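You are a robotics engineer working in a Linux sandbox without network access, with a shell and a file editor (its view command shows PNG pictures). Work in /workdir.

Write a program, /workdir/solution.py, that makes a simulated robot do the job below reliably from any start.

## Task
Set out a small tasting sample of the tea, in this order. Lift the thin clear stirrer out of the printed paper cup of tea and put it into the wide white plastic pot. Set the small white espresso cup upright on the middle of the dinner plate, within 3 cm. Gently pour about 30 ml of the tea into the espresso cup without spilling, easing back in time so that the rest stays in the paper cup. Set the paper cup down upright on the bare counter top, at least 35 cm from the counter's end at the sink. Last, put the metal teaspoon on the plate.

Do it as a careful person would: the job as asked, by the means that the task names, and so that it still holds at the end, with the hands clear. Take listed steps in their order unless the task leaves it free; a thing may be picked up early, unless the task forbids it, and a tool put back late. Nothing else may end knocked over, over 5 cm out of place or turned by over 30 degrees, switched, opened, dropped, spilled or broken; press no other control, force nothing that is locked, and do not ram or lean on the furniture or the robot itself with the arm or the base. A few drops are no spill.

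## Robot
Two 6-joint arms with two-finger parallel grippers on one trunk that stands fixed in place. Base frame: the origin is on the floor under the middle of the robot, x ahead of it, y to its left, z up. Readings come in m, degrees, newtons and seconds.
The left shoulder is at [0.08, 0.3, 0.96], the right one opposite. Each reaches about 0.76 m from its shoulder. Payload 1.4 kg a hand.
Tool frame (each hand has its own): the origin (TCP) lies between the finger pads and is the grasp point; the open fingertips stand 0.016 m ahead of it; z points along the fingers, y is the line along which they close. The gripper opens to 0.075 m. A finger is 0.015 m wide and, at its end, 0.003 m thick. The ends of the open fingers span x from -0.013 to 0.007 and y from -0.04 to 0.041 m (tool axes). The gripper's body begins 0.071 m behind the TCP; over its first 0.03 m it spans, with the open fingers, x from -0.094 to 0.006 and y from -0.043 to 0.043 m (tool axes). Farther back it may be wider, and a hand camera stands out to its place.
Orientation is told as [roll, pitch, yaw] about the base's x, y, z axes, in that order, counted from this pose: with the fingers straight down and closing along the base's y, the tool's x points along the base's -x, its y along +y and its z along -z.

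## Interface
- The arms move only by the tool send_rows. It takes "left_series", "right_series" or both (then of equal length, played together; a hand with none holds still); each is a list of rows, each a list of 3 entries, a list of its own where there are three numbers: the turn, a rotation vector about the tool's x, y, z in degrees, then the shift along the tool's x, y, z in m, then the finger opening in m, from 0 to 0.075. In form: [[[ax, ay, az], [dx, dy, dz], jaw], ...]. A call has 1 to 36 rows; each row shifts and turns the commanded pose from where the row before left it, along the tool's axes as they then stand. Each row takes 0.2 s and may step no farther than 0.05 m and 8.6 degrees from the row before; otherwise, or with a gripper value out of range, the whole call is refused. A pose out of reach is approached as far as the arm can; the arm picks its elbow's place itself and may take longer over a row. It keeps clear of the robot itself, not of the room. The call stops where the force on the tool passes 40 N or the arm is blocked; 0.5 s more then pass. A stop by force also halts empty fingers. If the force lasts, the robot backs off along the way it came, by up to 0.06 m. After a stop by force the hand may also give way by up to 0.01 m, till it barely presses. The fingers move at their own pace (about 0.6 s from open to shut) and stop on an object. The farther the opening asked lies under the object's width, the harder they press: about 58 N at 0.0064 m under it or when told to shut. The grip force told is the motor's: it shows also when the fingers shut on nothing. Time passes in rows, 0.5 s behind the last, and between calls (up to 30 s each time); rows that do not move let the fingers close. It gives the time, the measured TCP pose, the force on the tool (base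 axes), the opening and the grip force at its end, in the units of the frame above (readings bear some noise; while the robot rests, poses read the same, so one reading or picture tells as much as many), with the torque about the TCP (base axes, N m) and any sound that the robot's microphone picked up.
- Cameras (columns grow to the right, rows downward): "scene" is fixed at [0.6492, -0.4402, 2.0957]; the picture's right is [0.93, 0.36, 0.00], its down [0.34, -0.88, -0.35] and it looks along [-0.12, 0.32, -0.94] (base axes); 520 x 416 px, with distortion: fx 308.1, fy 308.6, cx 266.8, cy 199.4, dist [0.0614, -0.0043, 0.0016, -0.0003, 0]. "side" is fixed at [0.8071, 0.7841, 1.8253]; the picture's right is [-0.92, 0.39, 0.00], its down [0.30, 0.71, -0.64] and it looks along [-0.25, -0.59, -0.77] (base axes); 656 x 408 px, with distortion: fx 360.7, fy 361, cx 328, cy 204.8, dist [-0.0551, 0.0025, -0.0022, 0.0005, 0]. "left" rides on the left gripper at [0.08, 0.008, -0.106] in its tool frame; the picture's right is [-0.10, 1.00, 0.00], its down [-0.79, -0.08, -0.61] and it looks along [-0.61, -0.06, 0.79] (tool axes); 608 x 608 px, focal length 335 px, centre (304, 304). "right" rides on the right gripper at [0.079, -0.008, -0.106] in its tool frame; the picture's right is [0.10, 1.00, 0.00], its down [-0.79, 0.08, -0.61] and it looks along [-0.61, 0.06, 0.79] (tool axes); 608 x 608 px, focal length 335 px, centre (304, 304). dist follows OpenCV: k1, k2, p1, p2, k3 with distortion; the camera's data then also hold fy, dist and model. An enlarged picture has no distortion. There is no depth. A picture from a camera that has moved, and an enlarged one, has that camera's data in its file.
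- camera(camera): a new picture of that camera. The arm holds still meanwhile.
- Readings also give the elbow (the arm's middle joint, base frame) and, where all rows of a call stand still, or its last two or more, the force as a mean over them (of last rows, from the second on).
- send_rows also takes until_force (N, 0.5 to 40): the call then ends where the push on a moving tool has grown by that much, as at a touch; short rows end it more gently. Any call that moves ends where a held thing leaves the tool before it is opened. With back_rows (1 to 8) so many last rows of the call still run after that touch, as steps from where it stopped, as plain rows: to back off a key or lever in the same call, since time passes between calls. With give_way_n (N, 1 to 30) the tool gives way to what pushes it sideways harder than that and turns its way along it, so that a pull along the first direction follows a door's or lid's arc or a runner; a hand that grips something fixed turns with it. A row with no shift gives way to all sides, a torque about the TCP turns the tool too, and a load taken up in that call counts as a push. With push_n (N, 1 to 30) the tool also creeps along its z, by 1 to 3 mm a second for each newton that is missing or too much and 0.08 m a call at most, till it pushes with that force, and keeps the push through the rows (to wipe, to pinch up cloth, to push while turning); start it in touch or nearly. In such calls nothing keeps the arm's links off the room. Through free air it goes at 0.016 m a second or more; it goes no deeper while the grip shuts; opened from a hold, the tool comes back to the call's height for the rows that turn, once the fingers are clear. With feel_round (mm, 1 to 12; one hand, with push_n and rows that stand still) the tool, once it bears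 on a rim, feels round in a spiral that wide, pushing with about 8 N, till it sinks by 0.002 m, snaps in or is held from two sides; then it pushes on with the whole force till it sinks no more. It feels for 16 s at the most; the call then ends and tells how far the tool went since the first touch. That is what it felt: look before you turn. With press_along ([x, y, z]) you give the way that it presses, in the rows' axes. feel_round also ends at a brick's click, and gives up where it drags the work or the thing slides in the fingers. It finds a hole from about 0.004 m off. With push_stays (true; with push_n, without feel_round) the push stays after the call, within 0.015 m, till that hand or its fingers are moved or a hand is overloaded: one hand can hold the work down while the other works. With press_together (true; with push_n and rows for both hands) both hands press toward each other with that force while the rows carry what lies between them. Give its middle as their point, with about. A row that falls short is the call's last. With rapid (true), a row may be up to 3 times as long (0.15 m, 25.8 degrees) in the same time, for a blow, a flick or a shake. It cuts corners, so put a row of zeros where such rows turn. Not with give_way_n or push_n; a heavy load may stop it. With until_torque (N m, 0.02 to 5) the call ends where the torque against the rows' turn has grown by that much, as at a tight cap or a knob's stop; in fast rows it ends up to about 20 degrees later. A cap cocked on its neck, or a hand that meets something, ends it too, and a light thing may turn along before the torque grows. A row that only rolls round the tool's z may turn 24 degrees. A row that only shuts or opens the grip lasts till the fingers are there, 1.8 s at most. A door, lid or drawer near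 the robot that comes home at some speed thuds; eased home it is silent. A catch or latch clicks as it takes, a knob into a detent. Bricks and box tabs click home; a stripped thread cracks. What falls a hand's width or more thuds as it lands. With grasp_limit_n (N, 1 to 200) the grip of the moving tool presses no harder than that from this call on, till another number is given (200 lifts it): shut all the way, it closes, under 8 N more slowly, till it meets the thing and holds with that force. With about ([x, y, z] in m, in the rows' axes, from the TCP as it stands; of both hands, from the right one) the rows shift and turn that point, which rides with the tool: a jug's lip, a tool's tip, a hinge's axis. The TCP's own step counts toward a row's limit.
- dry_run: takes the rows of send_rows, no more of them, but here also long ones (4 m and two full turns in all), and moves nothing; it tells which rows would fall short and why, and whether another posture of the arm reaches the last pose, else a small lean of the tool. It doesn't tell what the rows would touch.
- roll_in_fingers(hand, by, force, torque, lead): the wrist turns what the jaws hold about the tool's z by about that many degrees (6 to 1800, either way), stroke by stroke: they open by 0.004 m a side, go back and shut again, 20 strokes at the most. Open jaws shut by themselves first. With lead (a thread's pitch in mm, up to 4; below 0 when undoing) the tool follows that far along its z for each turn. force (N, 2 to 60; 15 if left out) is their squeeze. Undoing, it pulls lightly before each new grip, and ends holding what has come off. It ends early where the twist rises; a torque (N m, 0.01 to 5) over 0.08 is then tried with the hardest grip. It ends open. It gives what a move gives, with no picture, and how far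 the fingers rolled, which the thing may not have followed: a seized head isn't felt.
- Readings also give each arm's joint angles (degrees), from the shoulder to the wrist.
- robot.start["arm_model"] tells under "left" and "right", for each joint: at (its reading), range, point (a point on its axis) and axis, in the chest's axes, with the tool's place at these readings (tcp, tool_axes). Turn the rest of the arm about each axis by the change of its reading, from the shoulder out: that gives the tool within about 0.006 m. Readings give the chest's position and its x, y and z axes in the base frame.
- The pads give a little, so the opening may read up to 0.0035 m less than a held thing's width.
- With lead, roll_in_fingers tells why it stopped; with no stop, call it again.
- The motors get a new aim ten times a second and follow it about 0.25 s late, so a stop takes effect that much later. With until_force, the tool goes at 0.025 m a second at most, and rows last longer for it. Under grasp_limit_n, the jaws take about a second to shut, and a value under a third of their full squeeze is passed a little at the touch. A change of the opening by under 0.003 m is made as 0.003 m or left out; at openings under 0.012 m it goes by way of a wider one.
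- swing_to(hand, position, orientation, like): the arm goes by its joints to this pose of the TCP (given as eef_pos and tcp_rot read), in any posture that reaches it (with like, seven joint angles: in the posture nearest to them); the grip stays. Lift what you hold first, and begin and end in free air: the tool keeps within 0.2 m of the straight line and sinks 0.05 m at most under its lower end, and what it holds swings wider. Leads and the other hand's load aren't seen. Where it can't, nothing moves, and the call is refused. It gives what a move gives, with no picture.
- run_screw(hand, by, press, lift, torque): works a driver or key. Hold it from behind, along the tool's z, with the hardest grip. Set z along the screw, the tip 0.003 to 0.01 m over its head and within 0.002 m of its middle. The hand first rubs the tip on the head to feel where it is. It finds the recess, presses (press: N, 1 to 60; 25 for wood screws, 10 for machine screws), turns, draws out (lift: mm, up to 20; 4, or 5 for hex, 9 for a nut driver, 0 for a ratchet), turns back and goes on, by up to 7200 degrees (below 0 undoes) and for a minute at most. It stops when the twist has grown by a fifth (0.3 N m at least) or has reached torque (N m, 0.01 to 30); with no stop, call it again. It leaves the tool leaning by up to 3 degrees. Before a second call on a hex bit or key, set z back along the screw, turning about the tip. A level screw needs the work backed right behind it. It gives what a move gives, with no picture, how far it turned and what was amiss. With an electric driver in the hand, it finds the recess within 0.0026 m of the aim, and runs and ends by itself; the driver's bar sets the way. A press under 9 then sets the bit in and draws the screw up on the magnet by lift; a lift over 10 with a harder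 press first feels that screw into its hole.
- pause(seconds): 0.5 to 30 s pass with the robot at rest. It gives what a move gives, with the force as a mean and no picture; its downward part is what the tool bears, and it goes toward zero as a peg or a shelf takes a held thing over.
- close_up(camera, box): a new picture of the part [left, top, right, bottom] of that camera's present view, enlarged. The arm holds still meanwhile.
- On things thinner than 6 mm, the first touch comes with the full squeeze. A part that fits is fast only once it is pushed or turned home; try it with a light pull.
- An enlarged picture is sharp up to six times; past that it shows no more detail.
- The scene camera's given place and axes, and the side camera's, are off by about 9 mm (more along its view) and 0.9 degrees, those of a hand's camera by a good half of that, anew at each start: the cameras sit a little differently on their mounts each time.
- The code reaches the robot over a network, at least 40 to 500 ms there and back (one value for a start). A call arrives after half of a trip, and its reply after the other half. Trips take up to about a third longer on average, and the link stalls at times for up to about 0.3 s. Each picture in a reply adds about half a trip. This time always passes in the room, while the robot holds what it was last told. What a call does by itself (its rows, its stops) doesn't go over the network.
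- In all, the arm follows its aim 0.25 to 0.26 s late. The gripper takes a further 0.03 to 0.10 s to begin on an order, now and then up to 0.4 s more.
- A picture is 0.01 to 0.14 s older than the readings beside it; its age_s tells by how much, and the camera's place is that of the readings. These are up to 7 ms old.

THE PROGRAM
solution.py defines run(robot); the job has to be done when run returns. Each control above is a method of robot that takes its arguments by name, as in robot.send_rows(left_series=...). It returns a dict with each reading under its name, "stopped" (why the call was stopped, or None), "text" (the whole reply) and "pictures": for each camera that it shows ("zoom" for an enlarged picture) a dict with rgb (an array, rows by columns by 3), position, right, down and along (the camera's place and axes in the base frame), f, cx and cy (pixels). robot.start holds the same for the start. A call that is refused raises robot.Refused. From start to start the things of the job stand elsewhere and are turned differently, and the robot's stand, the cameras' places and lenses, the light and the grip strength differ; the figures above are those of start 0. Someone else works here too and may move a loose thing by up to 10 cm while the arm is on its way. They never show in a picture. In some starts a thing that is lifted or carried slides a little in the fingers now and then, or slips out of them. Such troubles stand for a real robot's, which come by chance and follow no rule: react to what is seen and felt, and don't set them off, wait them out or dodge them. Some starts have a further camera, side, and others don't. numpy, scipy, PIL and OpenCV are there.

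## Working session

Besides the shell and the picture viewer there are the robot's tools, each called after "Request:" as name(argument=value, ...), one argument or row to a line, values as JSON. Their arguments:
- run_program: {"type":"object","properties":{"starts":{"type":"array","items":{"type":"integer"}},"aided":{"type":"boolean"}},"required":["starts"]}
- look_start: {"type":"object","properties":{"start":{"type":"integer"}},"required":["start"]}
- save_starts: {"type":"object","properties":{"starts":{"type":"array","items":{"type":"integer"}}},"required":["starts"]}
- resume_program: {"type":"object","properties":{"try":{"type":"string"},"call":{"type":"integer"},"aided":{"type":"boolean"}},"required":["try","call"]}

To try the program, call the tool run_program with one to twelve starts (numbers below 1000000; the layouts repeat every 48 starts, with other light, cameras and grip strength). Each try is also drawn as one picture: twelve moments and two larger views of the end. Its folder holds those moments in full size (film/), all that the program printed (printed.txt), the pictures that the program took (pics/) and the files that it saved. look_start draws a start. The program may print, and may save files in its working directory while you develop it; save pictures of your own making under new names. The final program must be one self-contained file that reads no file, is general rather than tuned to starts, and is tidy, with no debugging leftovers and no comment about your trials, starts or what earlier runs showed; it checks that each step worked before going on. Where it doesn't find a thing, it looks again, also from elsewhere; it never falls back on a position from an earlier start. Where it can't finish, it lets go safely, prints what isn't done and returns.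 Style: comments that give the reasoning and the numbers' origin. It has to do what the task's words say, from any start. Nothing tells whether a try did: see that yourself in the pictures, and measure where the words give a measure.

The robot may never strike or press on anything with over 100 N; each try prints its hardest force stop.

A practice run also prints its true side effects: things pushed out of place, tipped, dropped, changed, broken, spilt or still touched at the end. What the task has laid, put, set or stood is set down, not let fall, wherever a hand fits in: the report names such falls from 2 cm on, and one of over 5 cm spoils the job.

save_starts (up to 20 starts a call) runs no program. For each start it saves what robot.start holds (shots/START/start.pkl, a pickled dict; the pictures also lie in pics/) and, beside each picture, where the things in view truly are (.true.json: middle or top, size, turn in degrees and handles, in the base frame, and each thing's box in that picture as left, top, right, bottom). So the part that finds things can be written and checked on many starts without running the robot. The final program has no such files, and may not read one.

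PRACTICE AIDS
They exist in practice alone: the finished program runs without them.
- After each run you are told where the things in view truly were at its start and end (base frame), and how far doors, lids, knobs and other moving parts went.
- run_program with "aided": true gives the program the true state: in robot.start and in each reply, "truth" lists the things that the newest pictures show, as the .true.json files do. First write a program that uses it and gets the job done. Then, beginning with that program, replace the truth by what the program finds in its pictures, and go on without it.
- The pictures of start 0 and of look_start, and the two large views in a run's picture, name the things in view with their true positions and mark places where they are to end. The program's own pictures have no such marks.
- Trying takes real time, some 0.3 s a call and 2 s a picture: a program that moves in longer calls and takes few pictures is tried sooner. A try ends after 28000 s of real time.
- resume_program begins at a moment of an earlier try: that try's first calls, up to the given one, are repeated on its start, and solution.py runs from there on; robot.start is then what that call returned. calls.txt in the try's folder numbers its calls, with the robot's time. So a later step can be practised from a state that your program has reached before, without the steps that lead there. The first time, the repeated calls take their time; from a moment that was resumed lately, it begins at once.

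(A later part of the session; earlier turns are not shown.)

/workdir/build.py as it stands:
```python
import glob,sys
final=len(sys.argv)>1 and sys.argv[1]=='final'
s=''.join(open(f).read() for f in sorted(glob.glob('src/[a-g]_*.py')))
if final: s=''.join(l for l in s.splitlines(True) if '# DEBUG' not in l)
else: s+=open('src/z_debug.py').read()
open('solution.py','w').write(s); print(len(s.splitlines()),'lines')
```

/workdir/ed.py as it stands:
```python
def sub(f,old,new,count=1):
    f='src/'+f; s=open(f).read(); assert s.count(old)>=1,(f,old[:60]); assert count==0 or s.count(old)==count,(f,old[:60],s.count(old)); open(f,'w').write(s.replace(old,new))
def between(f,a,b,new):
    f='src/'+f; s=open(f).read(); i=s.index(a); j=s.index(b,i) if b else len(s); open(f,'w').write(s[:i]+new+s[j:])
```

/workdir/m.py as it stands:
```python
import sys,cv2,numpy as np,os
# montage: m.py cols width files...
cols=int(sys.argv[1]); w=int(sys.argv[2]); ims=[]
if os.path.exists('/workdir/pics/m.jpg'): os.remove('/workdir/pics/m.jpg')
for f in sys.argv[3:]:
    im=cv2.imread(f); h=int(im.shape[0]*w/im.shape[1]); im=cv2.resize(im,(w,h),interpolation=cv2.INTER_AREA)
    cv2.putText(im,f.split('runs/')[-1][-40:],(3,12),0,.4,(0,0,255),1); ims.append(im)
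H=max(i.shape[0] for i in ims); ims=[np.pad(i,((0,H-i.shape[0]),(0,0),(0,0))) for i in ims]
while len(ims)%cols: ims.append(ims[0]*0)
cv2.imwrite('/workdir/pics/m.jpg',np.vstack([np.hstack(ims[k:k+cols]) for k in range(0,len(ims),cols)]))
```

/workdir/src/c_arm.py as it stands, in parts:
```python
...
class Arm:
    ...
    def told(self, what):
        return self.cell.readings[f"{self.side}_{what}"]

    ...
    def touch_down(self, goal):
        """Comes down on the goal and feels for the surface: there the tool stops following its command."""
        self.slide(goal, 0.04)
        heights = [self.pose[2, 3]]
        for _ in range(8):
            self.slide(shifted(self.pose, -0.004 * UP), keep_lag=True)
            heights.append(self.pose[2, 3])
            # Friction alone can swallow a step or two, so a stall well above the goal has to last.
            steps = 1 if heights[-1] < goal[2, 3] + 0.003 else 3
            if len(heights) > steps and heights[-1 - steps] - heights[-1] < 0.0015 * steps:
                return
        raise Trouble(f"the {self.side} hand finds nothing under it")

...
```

View /workdir/pics/m.jpg

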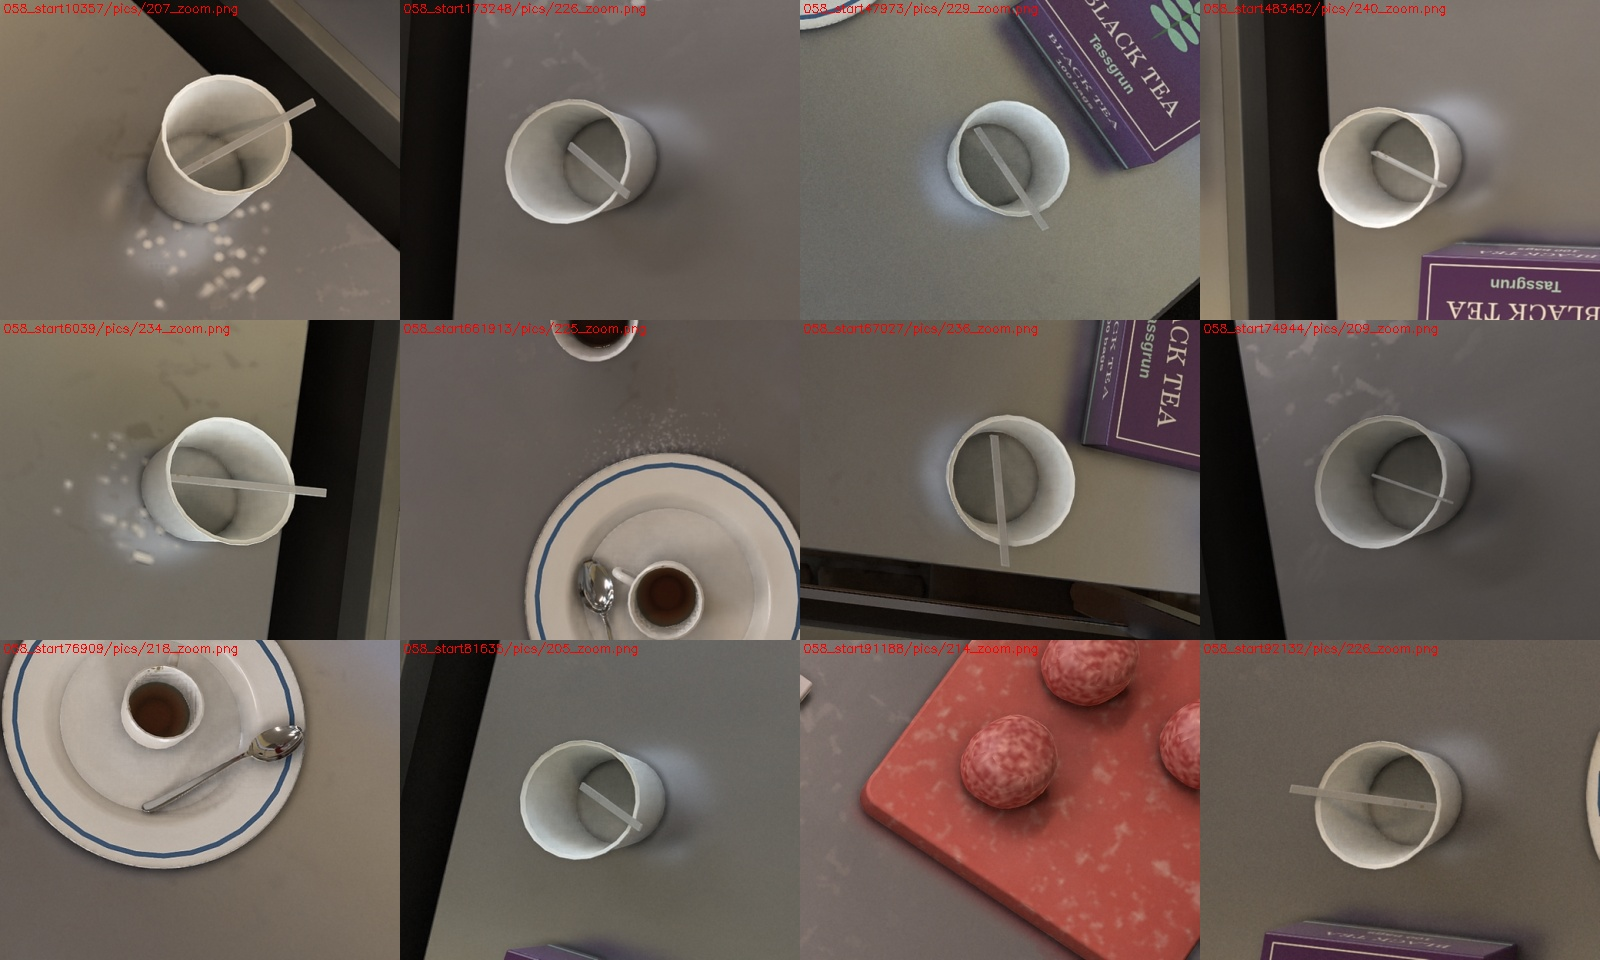

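```bash
cd /workdir && for s in 661913 76909 91188; do ls runs/058_start$s/pics/*zoom.png | tail -8 | tr '\n' ' '; echo; done; python m.py 8 200 $(for s in 661913 76909 91188; do ls runs/058_start$s/pics/*zoom.png | tail -8; done)
```

```text
runs/058_start661913/pics/221_zoom.png runs/058_start661913/pics/222_zoom.png runs/058_start661913/pics/223_zoom.png runs/058_start661913/pics/224_zoom.png runs/058_start661913/pics/225_zoom.png runs/058_start661913/pics/226_zoom.png runs/058_start661913/pics/227_zoom.png runs/058_start661913/pics/228_zoom.png 
runs/058_start76909/pics/213_zoom.png runs/058_start76909/pics/214_zoom.png runs/058_start76909/pics/215_zoom.png runs/058_start76909/pics/216_zoom.png runs/058_start76909/pics/218_zoom.png runs/058_start76909/pics/219_zoom.png runs/058_start76909/pics/220_zoom.png runs/058_start76909/pics/221_zoom.png 
runs/058_start91188/pics/209_zoom.png runs/058_start91188/pics/210_zoom.png runs/058_start91188/pics/211_zoom.png runs/058_start91188/pics/213_zoom.png runs/058_start91188/pics/214_zoom.png runs/058_start91188/pics/215_zoom.png runs/058_start91188/pics/216_zoom.png runs/058_start91188/pics/217_zoom.png 
```

View /workdir/pics/m.jpg

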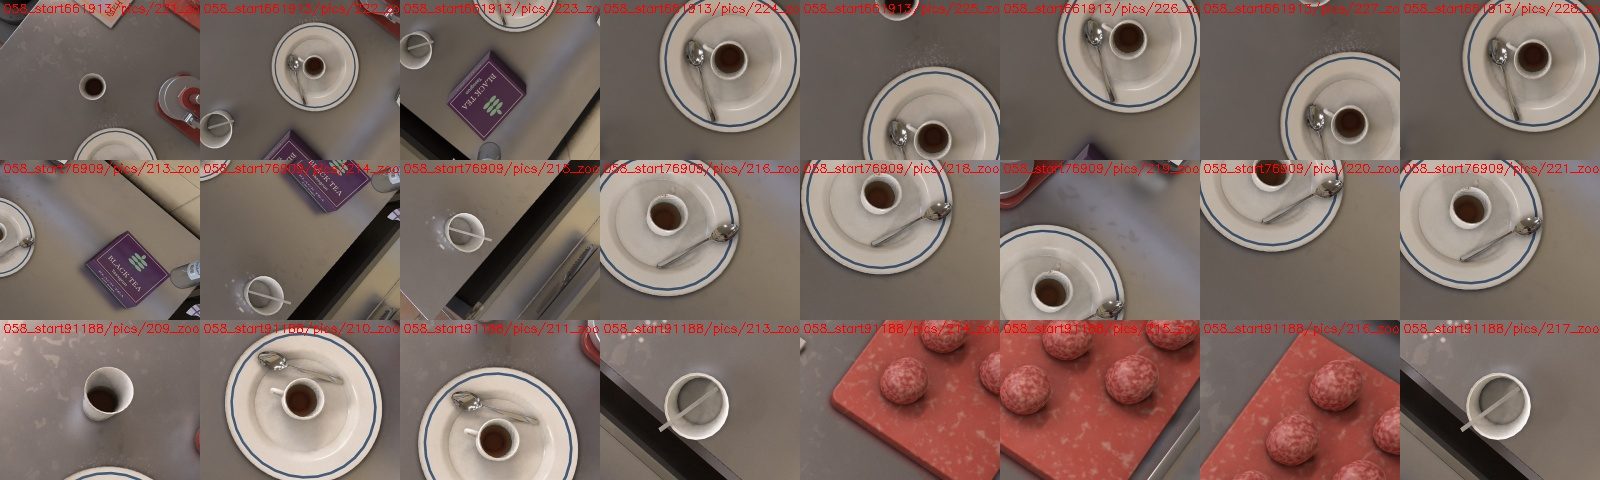

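```bash
cd /workdir && wc -l src/*.py && cat src/f_job.py | head -420
```

```text
   309 src/a_vision.py
   314 src/b_things.py
   423 src/c_arm.py
   215 src/d_survey.py
   320 src/e_plan.py
   479 src/f_job.py
    42 src/p2.py
    96 src/p3.py
    48 src/p4.py
    32 src/p5.py
    36 src/p6.py
    25 src/p7.py
    60 src/probe_base.py
     1 src/truthtab.py
    13 src/y_drop.py
    10 src/y_hide.py
     9 src/y_stop.py
    74 src/z_debug.py
  2506 total


# ---------------------------------------------------------------------------- the job
SAMPLE = 30.0     # millilitres
HIGH, LOW = 0.02, 0.011   # of the paper cup's wall over the espresso cup's rim: on the way, and while it pours
PAST = 0.005      # of its lip beyond the espresso cup's axis, which leaves 22 mm to the far rim
RISE = 0.04       # things travel this high: over the plate's 24 mm border, and no higher

Stage = namedtuple("Stage", "way reading grip")   # of the pour, at its deepest tilt


class Job(Cell):
    """The steps. Each has a test on the map; the first step whose test fails is the next to be
    done, and the map is renewed after every attempt. So a slip or a moved thing just leads to
    another attempt from the state that is then seen."""

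    def __init__(self, robot):
        super().__init__(robot)
        self.tea = None          # millilitres in all,
        self.sample = 0.0        # and of them in the espresso cup
        self.unread = False      # whether tea may have flowed since that was read
        self.missing = 0.0       # millilitres that have left the one cup and do not show in the other
        self.last_stage = None   # of the pour, while the paper cup stays in the same hand
        self.steps = [
            ("put the stirrer into the pot", lambda: self.stirrer.vessel is self.pot, self.move_stirrer),
            ("set the espresso cup on the plate", self.espresso_is_set, self.move_espresso),
            ("pour the sample", lambda: self.sample > SAMPLE - 4 or self.missing, self.pour),
            ("set the paper cup down", self.cup_is_away, self.move_cup),
            ("put the teaspoon on the plate", lambda: self.on_plate(self.spoon, 0.09), self.move_spoon)]

    def on_plate(self, thing, within):
        return (thing.seen and self.plate.seen and not self.holder(thing)
                and np.linalg.norm((thing.place - self.plate.place)[:2]) < within)

    def off_centre(self, poses):
        """How far the espresso cup is from the plate's middle: by its axis, or by its middle with the handle."""
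        middles = carry(poses, np.array([[0, 0, 0], [0.01, 0, 0]]))
        return np.linalg.norm((middles - self.plate.place)[..., :2], axis=-1).max(-1)

    def espresso_is_set(self):
        return self.on_plate(self.espresso, 0.03) and self.off_centre(self.espresso.pose) < 0.028

    def cup_is_away(self):
        return (self.cup.seen and not self.holder(self.cup) and not self.on_plate(self.cup, 0.14)
                and self.cup.place[1] - self.cup.radius > self.end + 0.35)

    def undone(self):
        return [(name, action) for name, done, action in self.steps if not done()]

    def work(self):
        self.insist("survey the counter", self.first_survey)
        attempts = Counter()
        while self.undone():
            name, action = self.undone()[0]
            attempts[name] += 1
            if attempts[name] > 8:   # a step may need three, and troubles come on top
                raise Trouble(f"eight attempts to {name} have failed")
            self.attempt(name, action)
            self.insist("look over the counter", self.survey)

    def attempt(self, name, action):
        """Whether the action went through; if not, it says why and makes the hands safe."""
        self.stage = name  # DEBUG
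        try:
            action()
            return True
        except Exception as trouble:   # a refused call or a failed fit is no worse than other trouble
            print(f"While trying to {name}: {trouble}.")
            if not isinstance(trouble, Trouble): print("BUG", traceback.format_exc()[-300:])  # DEBUG
        with suppress(Exception):
            self.recover()
        return False

    def insist(self, name, action):
        if not any(self.attempt(name, action) for _ in range(3)):
            raise Trouble(f"three attempts to {name} have failed")

    # -- keeping the map

    def stand_clear(self):
        for arm in self.arms:
            if arm.load is None:
                self.rest(arm)

    def first_survey(self):
        self.stand_clear()
        self.locate([self.plate])
        self.need(self.plate)
        self.front, self.end = counter_edges(self.overhead.chart(), self.plate)
        self.survey()
        for thing in self.landmarks():   # plans at full stretch need to know the arm
            self.calibrate(self.nearest_arm(thing))

    def survey(self):
        """Clears the scene camera's view and looks at everything; with a load in hand, only at where it is to go."""
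        if any(arm.in_doubt for arm in self.arms):
            self.park_load()
        loaded = next((arm for arm in self.arms if arm.load is not None), None)
        self.stand_clear()
        if loaded is not None:
            goals = [self.pot] if loaded.load is self.stirrer else [self.plate, self.espresso]
            goals = [goal for goal in goals if goal is not loaded.load]
            self.step_aside(loaded, goals[0])
            self.locate(goals, thorough=False)
            if not all(goal.seen for goal in goals):
                self.park_load()
                return self.survey()
        else:
            self.locate([self.plate, self.pot, self.cup, self.espresso, self.spoon])
            chart = self.overhead.chart()
            room = bare_room(chart, self.front, self.end)
            self.bare = np.dstack([chart.ground[..., :2], room])[::8, ::8].reshape(-1, 3)
            self.find_stirrer()
        if self.unread and self.espresso.seen:
            self.sample, self.unread = self.contents(self.espresso), False
        self.note("map", None, None, None, None, None, None)  # DEBUG

    def contents(self, vessel):
        """Millilitres of tea in a standing vessel. A view from aslant tells the level best; the
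        scene camera's from above also shows a little tea on the floor."""
        for seen in filter(None, (self.look_into(vessel), vessel)):
            level = tea_level(seen.view, seen)
            self.note("level", None, seen.view, level and placed(circle(seen.inside(level), level, 60), rigid(place=seen.place)), seen, (level or 0, level and vessel.holds(level) or 0, seen is vessel), None)  # DEBUG
            if level and seen is not vessel: self.note("overhead level", None, None, None, None, vessel.holds(tea_level(vessel.view, vessel) or 0.003), None)  # DEBUG
            if level:
                return vessel.holds(level)
        return 0.0

    def find_stirrer(self):
        """In the paper cup or the pot, else on the counter, else in those two as a hand sees them from aslant."""
        vessels = [vessel for vessel in (self.cup, self.pot) if vessel.seen]
        self.stirrer = (self.stirrer_in({vessel: vessel for vessel in vessels}) or self.stirrer_on_counter()
                        or self.stirrer_in({vessel: self.look_into(vessel) for vessel in vessels}) or Stirrer())

    def stirrer_in(self, looks):
        """Over 15 mm of it have to show, twice what a seam or a glint can mimic.
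        Once it has been seen in the pot, it stays there."""
        best, found = 15.0, None
        for vessel, seen in looks.items():
            pose, match = leaning_stirrer(seen.view, seen) if seen else (None, 0)
            if seen: self.note("stirrer", None, seen.view, (carry(pose, Stirrer.hull), None), vessel, match, pose)  # DEBUG
            if match > best or seen and self.stirrer.vessel is vessel is self.pot:
                best, found = match, Stirrer(shifted(pose, vessel.place - seen.place), vessel)
        return found

    def stirrer_on_counter(self):
        """Of its 115 mm the vessels may hide half, while a row of crumbs can mimic a third.
        The counter's edges gleam like it and are left out."""
        chart = self.overhead.fine_chart((self.front, self.end), (self.front + 0.5, self.end + 0.55))
        chart = chart.without(*[carry(t.pose, t.hull) for t in self.standing() if t is not self.stirrer])
        pose, match = lying_stirrer(chart, self.front + 0.01, self.end + 0.01)
        self.note("stirrer", None, chart, (carry(pose, FallenStirrer.hull), None), self.stirrer, match, pose)  # DEBUG
        return FallenStirrer(pose) if match > 45 else None

    @staticmethod
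    def need(*things):
        for thing in things:
            if not thing.seen:
                raise Trouble(f"the {thing.name} is nowhere to be seen")

    def aim(self, arm, *things):
        """Looks through the hand: at the grip, at the thing that the hand is to meet, and at what stands next to it."""
        for last_look in (False, True):
            view = arm.picture()
            if isinstance(arm.load, Vessel):
                arm.check_grip(view)
            fits, shares = arm.sight(view, things[0]) if things else (True, {})
            moved = [t for t in things if t in shares and (shares[t] < 0.2 or t is things[0] and not fits)]
            if not moved:
                return
            if last_look:
                raise Trouble(f"the {moved[0].name} is no longer where it was")
            self.misreading.widen()
            self.call("pause", seconds=0.6)   # a stretched arm may still have been swaying

    # -- taking and setting down

    def take(self, thing, arm, grasp, grip, rise):
        """Looks from above, from close by and from the grasp itself, for the thing may be moved meanwhile."""
        if arm is None:
            raise Trouble(f"neither arm can reach the {thing.name} and take it on")
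        landmark = thing.vessel or thing
        self.calibrate(arm)
        arm.jaw, ready = thing.opening, backed(grasp, *thing.approach)
        self.travel(arm, self.vantage(arm, ready, 0.04, 0.03 if thing.vessel else 0.06))
        self.aim(arm, landmark)
        arm.slide(ready)
        arm.exit = thing.approach
        if isinstance(thing, Flat):   # from so close, reflections may drown most edges; the first look then has to do
            if arm.sight(arm.picture(), thing).shares.get(thing, 1) < 0.12:
                raise Trouble(f"the {thing.name} is no longer where it was")
            arm.settle(ready, 0.004, 2)
            arm.touch_down(grasp)
        else:
            self.aim(arm, landmark)
            arm.settle(ready, 0.005, 1)
            arm.slide(grasp, 0.06)
            self.aim(arm, landmark)
            arm.settle(grasp, 0.0025, 2)
        arm.set_jaw(thing.shut, grasp_limit_n=thing.squeeze)
        # The thing stays as it stood, but for being centred between the pads.
        arm.load, arm.grip = thing, np.linalg.inv(arm.pose) @ grasp @ grip
        arm.grip[1, 3] = grip[1, 3]
        if not arm.holding():
            raise Trouble(f"the fingers have missed the {thing.name}")
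        arm.slide(shifted(arm.pose, rise * UP), 0.06)
        arm.exit = None
        if isinstance(thing, Vessel):
            taken = arm.grip
            self.aim(arm)
            if shift_between(np.linalg.inv(taken), np.linalg.inv(arm.grip)) > 0.012:   # nearly a pad's width
                self.put(arm, (grasp @ grip)[None], np.zeros(1), rise)
                raise Trouble(f"the {thing.name} has slid too far in the fingers and is set back")

    def put(self, arm, poses, costs, rise, *landmarks):
        """Sets the load down at the best of the poses, feeling for the surface, and lets go."""
        thing = arm.load

        def best_tool():
            grips, awry = thing.landings(arm.grip)
            cost = self.placing(thing, poses, costs, rise)(arm, grips) + awry
            if not np.isfinite(cost).any():
                raise Trouble(f"the {thing.name} cannot be set down as it is held")
            pose, grip = np.unravel_index(cost.argmin(), cost.shape)
            return poses[pose] @ np.linalg.inv(grips[grip])

        if landmarks:
            self.travel(arm, self.vantage(arm, best_tool(), 0.12 if thing is self.stirrer else 0.07, rise + 0.01))
            self.aim(arm, *landmarks)
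        self.travel(arm, backed(best_tool(), thing.glide, rise))
        if thing is not self.stirrer:   # from over the pot, the camera looks past it
            self.aim(arm, *landmarks)
        tool = best_tool()
        arm.settle(backed(tool, thing.glide, rise), 0.005, 2)
        if thing is self.stirrer:   # too light to be felt
            arm.slide(tool, 0.06)
            arm.settle(tool, 0.003, 2)
        else:
            arm.touch_down(tool)
        held = arm.pose @ arm.grip
        thing.pose = held if thing is self.stirrer else rigid(about(2, bearing(held[:3, 0])), held[:3, 3])
        arm.exit = thing.approach
        self.release(arm)

    def release(self, arm):
        if arm.load is not None:
            opening, arm.load, arm.grip, arm.in_doubt = arm.load.parting, None, None, False
            arm.set_jaw(opening)
        if arm.exit:
            way, arm.exit = arm.exit, None
            arm.slide(backed(arm.pose, *way), 0.06)

    def recover(self):
        """After trouble, a hand that still feels its load rights and lifts it; an empty one opens and backs out."""
        for arm in self.arms:
            if arm.load is None or not arm.holding():
                self.release(arm)
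            else:
                arm.exit, held = None, arm.pose @ arm.grip
                if isinstance(arm.load, Vessel):
                    held = rigid(Rotation.align_vectors(UP, held[:3, 2])[0].as_matrix() @ held[:3, :3], held[:3, 3])
                arm.slide(shifted(held, 0.03 * UP) @ np.linalg.inv(arm.grip), 0.05)

    def park_load(self, keep=None):
        """Sets down on bare counter whatever a hand holds, other than `keep`."""
        for arm in [arm for arm in self.arms if arm.load not in (None, keep)]:
            if arm.load is self.stirrer:
                self.put(arm, *self.stirrer_poses(), self.pot.height + 0.012)
            elif arm.load is self.cup:
                self.put(arm, *self.cup_poses(arm), RISE)
            else:
                spots, crowded = self.bare_spots(0.06)
                k, angle = combinations(np.arange(0, len(spots), 3), np.arange(0, 360, 20))
                self.put(arm, rigid(about(2, angle), spots[k.astype(int)]), crowded[k.astype(int)], RISE)

    def move(self, thing, poses, costs, *landmarks):
        """Takes a thing from the counter to one of the poses. Where no one grasp suits both ends,
        it is set down halfway, to be taken anew in the next attempt."""
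        self.need(thing, *landmarks)
        self.park_load(keep=thing)
        weigh, arm = self.placing(thing, poses, costs, RISE), self.holder(thing)
        if arm is None:
            cost, *plan = self.best_grasp(thing, weigh, RISE)
            if cost > 2.5:
                halfway = self.stopovers(thing, weigh, RISE)
                if len(halfway[0]):
                    detour, *first_leg = self.best_grasp(thing, self.placing(thing, *halfway, RISE), RISE)
                    if detour < cost + 0.5:
                        plan, (poses, costs), landmarks = first_leg, halfway, ()
            self.note("plan", plan[0], None, None, thing, cost, plan[1])  # DEBUG
            self.take(thing, *plan, RISE)
        elif not np.isfinite(weigh(arm, thing.landings(arm.grip)[0])).any():
            self.park_load()
            return
        self.put(self.holder(thing), poses, costs, RISE, *landmarks)

    # -- the five steps

    def stirrer_poses(self):
        """Its foot 4 mm over the pot's floor and off to one side, slanting, so that it has little way to the rim."""
        lean, slant, spin = combinations(np.arange(0, 360, 15), [25, 35, 45], np.arange(-120, 121, 15))
        foot = self.pot.place + (self.pot.floor + 0.004) * UP - 0.018 * heading(lean)
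        poses = rigid(about(2, lean) @ about(1, slant) @ about(2, spin), foot) @ self.stirrer.from_feet[:, None]
        return np.concatenate(poses), np.tile((45 - slant) / 80, len(poses))

    def move_stirrer(self):
        self.need(self.pot, self.stirrer)
        self.park_load(keep=self.stirrer)
        poses, over_pot = self.stirrer_poses(), self.pot.height + 0.012
        if not self.holder(self.stirrer):
            rise = self.cup.height + 0.012 if self.stirrer.vessel else RISE
            _, *plan = self.best_grasp(self.stirrer, self.placing(self.stirrer, *poses, over_pot), rise)
            self.note("plan", plan[0], None, None, self.stirrer, _, plan[1])  # DEBUG
            self.take(self.stirrer, *plan, rise)
        self.put(self.holder(self.stirrer), *poses, over_pot, self.pot)

    def move_espresso(self):
        """To the plate's middle. Beyond 675 mm from the shoulder the pouring arm has little play
        left, so on such a plate it stands 15 mm short, at need 20."""
        to_arm = (self.nearest_arm(self.plate).root - self.plate.place) * [1, 1, 0]
        angle, short = combinations(np.arange(0, 360, 6), [0, 0.005, 0.01, 0.015, 0.02])
        poses = rigid(about(2, angle), self.plate.place + self.plate.floor * UP + short[:, None] * unit(to_arm))
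        off = self.off_centre(poses)
        costs = 40 * np.abs(short - np.clip(np.linalg.norm(to_arm) - 0.675, 0, 0.015)) + 100 * np.maximum(off - 0.02, 0)
        self.move(self.espresso, poses[off < 0.0255], costs[off < 0.0255], self.plate)

    def pouring(self, tilt, toward, lip, clearance):
        """The paper cup's pose when tilted that way, over the point of its rim that lies `lip` degrees from its x.

        A full stream flies 15 mm ahead, but a thin one clings to the wall and leaves it slanting
        backward. So from 45 degrees on the lip is a little past the espresso cup's axis, and just so
        high that the wall clears the near rim. Upright, the cup waits 54 mm short of that axis at
        travelling height, where the two cups are clear of each other.
        """
        cup, tilt = self.cup, np.asarray(tilt, float)
        taper = np.degrees(np.arctan2(*(cup.profile[1] - cup.profile[0])))
        drop = (self.espresso.radius + PAST) / np.tan(np.radians(np.maximum(tilt, 45) + taper))
        low, waiting = self.espresso.height + clearance + drop, np.clip(1 - tilt / 45, 0, 1)
        height, past = low + waiting * (RISE + cup.height - self.plate.floor - low), PAST - (PAST + 0.054) * waiting
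        axes = about(2, toward) @ about(1, tilt) @ about(2, -lip)
        spout = self.espresso.place + height[..., None] * UP + past[..., None] * heading(toward)
        return rigid(axes, spout - (axes @ (cup.radius * heading(lip) + cup.height * UP)[..., None])[..., 0])

    def pour(self):
        """One stage of the pour: tilts to an angle and eases back at once, for a stream that
        is left to die down runs along the wall and drips off the paper cup's foot.

        A degree is worth 4 ml, and the tilt may be told up to 2 degrees wrong. So the first stage aims
        short, the survey reads what it gave, and the next goes on from the angle that gave it.
        """
        cup = self.cup
        self.need(self.plate, self.espresso, cup)
        self.park_load(keep=cup)
        if not self.holder(cup):
            left = self.contents(cup)
            if not left:
                raise Trouble("no tea shows in the paper cup")
            if self.tea and self.tea - left - self.sample > 10:   # three times what the readings may differ by
                self.missing = self.tea - left - self.sample      # spilt or misread; either way no more is poured
                return
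            self.tea, self.last_stage = left + self.sample, None

        def tilt_for(sample):
            return cup.tilt_that_leaves(max(self.tea - sample, 5))

        onset, final = tilt_for(self.sample), tilt_for(SAMPLE)
        # The stream misses the lower finger by 20 mm at 65 degrees from straight ahead; nearer
        # the front needs steeper fingers, which reach less far.
        toward, lip = combinations(np.arange(0, 360, 7.5), np.outer([1, -1], [55, 60, 65, 70, 75, 80]).ravel())
        poses = self.pouring(np.array([0, onset / 2, onset - 9, final + 3.5]), toward[:, None], lip[:, None],
                             np.array([HIGH, HIGH, HIGH, LOW]))

        def weigh(arm, grips):
            tools = poses[:, None] @ np.linalg.inv(grips)[:, None]
            return self.strain(arm, tools, cup.shut, cup, grips[:, None], cup) + ((np.abs(lip[:, None]) - 55) / 28) ** 2

        if not self.holder(cup):
            _, *plan = self.best_grasp(cup, weigh, RISE)
            self.note("plan", plan[0], None, None, cup, _, plan[1])  # DEBUG
            self.take(cup, *plan, RISE)
        arm = self.holder(cup)
        cost = weigh(arm, arm.grip[None])[:, 0]
        if not np.isfinite(cost).any():
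            self.park_load()
            raise Trouble("the paper cup cannot be tilted as it is held")
        if self.last_stage and not np.isfinite(cost[self.last_stage.way]):
            self.last_stage = None
        way = self.last_stage.way if self.last_stage else cost.argmin()

        def tools(tilts, clearance):
            return self.pouring(tilts, toward[way], lip[way], clearance) @ np.linalg.inv(arm.grip)

        def tip(to, clearance, spin):
            tilts = np.linspace(tilt_of(arm.pose @ arm.grip), to, 6)[1:]
            arm.go(np.concatenate([arm.pose[None], tools(tilts, clearance)]), 0.08, spin, keep_lag=clearance == LOW)

        def take_aim():
            self.aim(arm, self.plate, self.espresso)
            if arm.in_doubt:
                raise Trouble("the paper cup does not show clearly in the fingers")

        self.note("pour", arm, None, None, cup, (self.tea, onset, final, toward[way], lip[way], cost.min(), arm.solve(tools([0, onset / 2, onset - 7, final + 2], LOW))[1].min(), 1000 * np.linalg.norm((self.plate.place - arm.root)[:2]), 1000 * np.linalg.norm((self.espresso.place - self.plate.place)[:2])), None)  # DEBUG
        self.travel(arm, tools(0, HIGH))
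        take_aim()
        try:
            tip(onset - 9, HIGH, 14)
            take_aim()
            tip(onset - 5, LOW, 8)
            # In so brief a tilt the flow trails it by about 2.2 degrees. With 55 % of the
            # sample as the aim, 3 degrees too many still leave it short.
            error, wanted = 2.2, self.sample + 0.55 * (SAMPLE - self.sample)
            if self.last_stage:
                # What the last stage's deepest tilt truly gave tells how far off the tilts are.
                error = tilt_of(arm.from_readings(self.last_stage.reading) @ self.last_stage.grip) - onset
                if error > 7.5:   # 20 ml short, which no error of the tilt explains
                    arm.in_doubt = True
                    raise Trouble("the tea does not arrive as it should")
                if self.sample > 3:         # with no flow yet, the error may be larger still
                    wanted = SAMPLE - 1.5   # passing the last angle once more yields that much on top
            self.unread = True
```

```bash
cd /workdir && cat src/f_job.py | tail -n +421
```

```text
            tip(tilt_for(wanted) + error, LOW, 10)
            self.last_stage = Stage(way, arm.reading(), arm.grip)
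            self.note("tilt", arm, None, None, cup, (wanted, error, tilt_for(wanted) + error, tilt_of(arm.pose @ arm.grip)), None)  # DEBUG
        finally:
            if arm.holding():
                tip(min(tilt_of(arm.pose @ arm.grip), onset - 10), HIGH - 0.005, 20)
                tip(0, HIGH, 18)

    def cup_poses(self, arm):
        """On bare counter with its whole rim 40 cm from the end, out of the way of the spoon's trip."""
        spots, crowded = self.bare_spots(0.045)
        far = spots[:, 1] - self.cup.radius > self.end + 0.39
        spots, costs = spots[far], crowded[far] + np.linalg.norm(spots[far] - arm.pose[:3, 3], axis=1)
        lane = self.plate.place - np.arange(0.1, 0.35, 0.05)[:, None] * heading(arm.azimuth_of(self.plate.place))
        lane = np.vstack([lane] + [self.spoon.place] * self.spoon.seen)
        costs += 8 * np.maximum(0.16 - np.linalg.norm(spots[:, None] - lane, axis=-1).min(1), 0)
        k, aside = combinations(np.arange(len(spots)), [-25, 0, 25])
        k = k.astype(int)
        return rigid(about(2, arm.azimuth_of(spots[k]) + aside), spots[k]), costs[k]

    def move_cup(self):
        self.need(self.cup)
        self.park_load(keep=self.cup)
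        if not self.holder(self.cup):
            def weigh(arm, grips):
                return self.placing(self.cup, *self.cup_poses(arm), RISE)(arm, grips)

            self.take(self.cup, *self.best_grasp(self.cup, weigh, RISE)[1:], RISE)
        self.park_load()

    def move_spoon(self):
        """Beside the espresso cup, wholly inside the plate's edge, with its ends on the slope of the border."""
        angle, beside, along = combinations(np.arange(0, 360, 7.5), [-0.07, -0.062, -0.055, 0.055, 0.062, 0.07],
                                            [-0.028, -0.014, 0, 0.014, 0.028])
        poses = rigid(about(2, angle), self.plate.place) @ rigid(place=np.c_[along, beside, 0 * angle])
        hulls = carry(poses, self.spoon.hull)
        poses = shifted(poses, (self.plate.surface(hulls) - hulls[..., 2]).max(1)[:, None] * UP)
        out = np.linalg.norm((hulls - self.plate.place)[..., :2], axis=-1).max(1)
        posts = np.array(self.espresso.posts())
        gap = (np.linalg.norm(hulls[:, :, None, :2] - posts[:, :2], axis=-1) - posts[:, 2]).min((1, 2))
        fits = (gap > 0.008) & (out < self.plate.radius - 0.005)
        costs = np.exp(-gap / 0.008) + 15 * (out - 0.09)
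        self.move(self.spoon, poses[fits], costs[fits], self.plate, self.espresso)


def run(robot):
    job = Job(robot)
    try:
        job.work()
    except Trouble as trouble:
        print(f"Giving up: {trouble}.")
        for wind_up in (job.recover, job.park_load, job.stand_clear):
            job.attempt("let go safely", wind_up)
    for name, _ in job.undone():
        print(f"Not done: {name}.")
    if job.missing:
        print(f"Not done: pour the sample. It reads {job.sample:.0f} ml, and {job.missing:.0f} ml may have been spilt.")
    elif not job.undone():
        print(f"All done; the sample reads {job.sample:.0f} ml.")
```

```bash
cd /workdir && cp -r src src_055 && python - <<'E'
from ed import sub
sub('c_arm.py', '''            # Friction alone can swallow a step or two, so a stall well above the goal has to last.
            steps = 1 if heights[-1] < goal[2, 3] + 0.003 else 3
''', '''            # Friction alone can swallow a step or two, so a stall well above the goal has to last,
            # unless the tool is pushed up by 6 N, about twice what friction mimics in free air.
            steps = 1 if heights[-1] < goal[2, 3] + 0.003 or self.told("contact_force")[2] > 6 else 3
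''')
E
grep -n "def told" -A 4 src/c_arm.py; python build.py && timeout 500 python dry.py 0 4 29 2>&1 | tail -12; python build.py final; awk 'length>120' solution.py; diff solution.py final_055.py; cp solution.py final_060.py
```

```text
100:    def told(self, what):
101-        return self.cell.readings[f"{self.side}_{what}"]
102-
103-    def reading(self):
104-        angles = Rotation.from_euler("xyz", self.told("tcp_rot"), degrees=True)
2135 lines
     plan teaspoon right inf az 59.0 pitch 60.0
     plan teaspoon left 1.39 az -15.0 pitch 40.0
29 ok | sim 207 s, 75 calls, cpu 10 s
     plan stirrer right 0.38 az -38.0 pitch 35.0
     plan espresso cup right 0.2 az 6.0 pitch 37.0
     29 lookout [  0.44   0.51  -0.39   1.05  52.64 -65.04]
     plan paper cup right 1.0 az -15.0 pitch 30.0
     37 pour [ 70.    57.63  65.76  97.5   65.     0.9   17.81 666.1    0.  ]
     45 lookout [  0.92   0.57  -0.12   1.09  50.91 -97.58]
     47 pour [ 70.    62.15  65.76  97.5   65.     0.89  18.21 666.1    0.  ]
     54 lookout [  0.92   0.57  -0.12   1.09  50.91 -97.58]
     plan teaspoon right 0.98 az 21.0 pitch 45.0
2042 lines
883,885c883,884
<             # Friction alone can swallow a step or two, so a stall well above the goal has to last,
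<             # unless the tool is pushed up by 6 N, about twice what friction mimics in free air.
<             steps = 1 if heights[-1] < goal[2, 3] + 0.003 or self.told("contact_force")[2] > 6 else 3
---
>             # Friction alone can swallow a step or two, so a stall well above the goal has to last.
>             steps = 1 if heights[-1] < goal[2, 3] + 0.003 else 3
```

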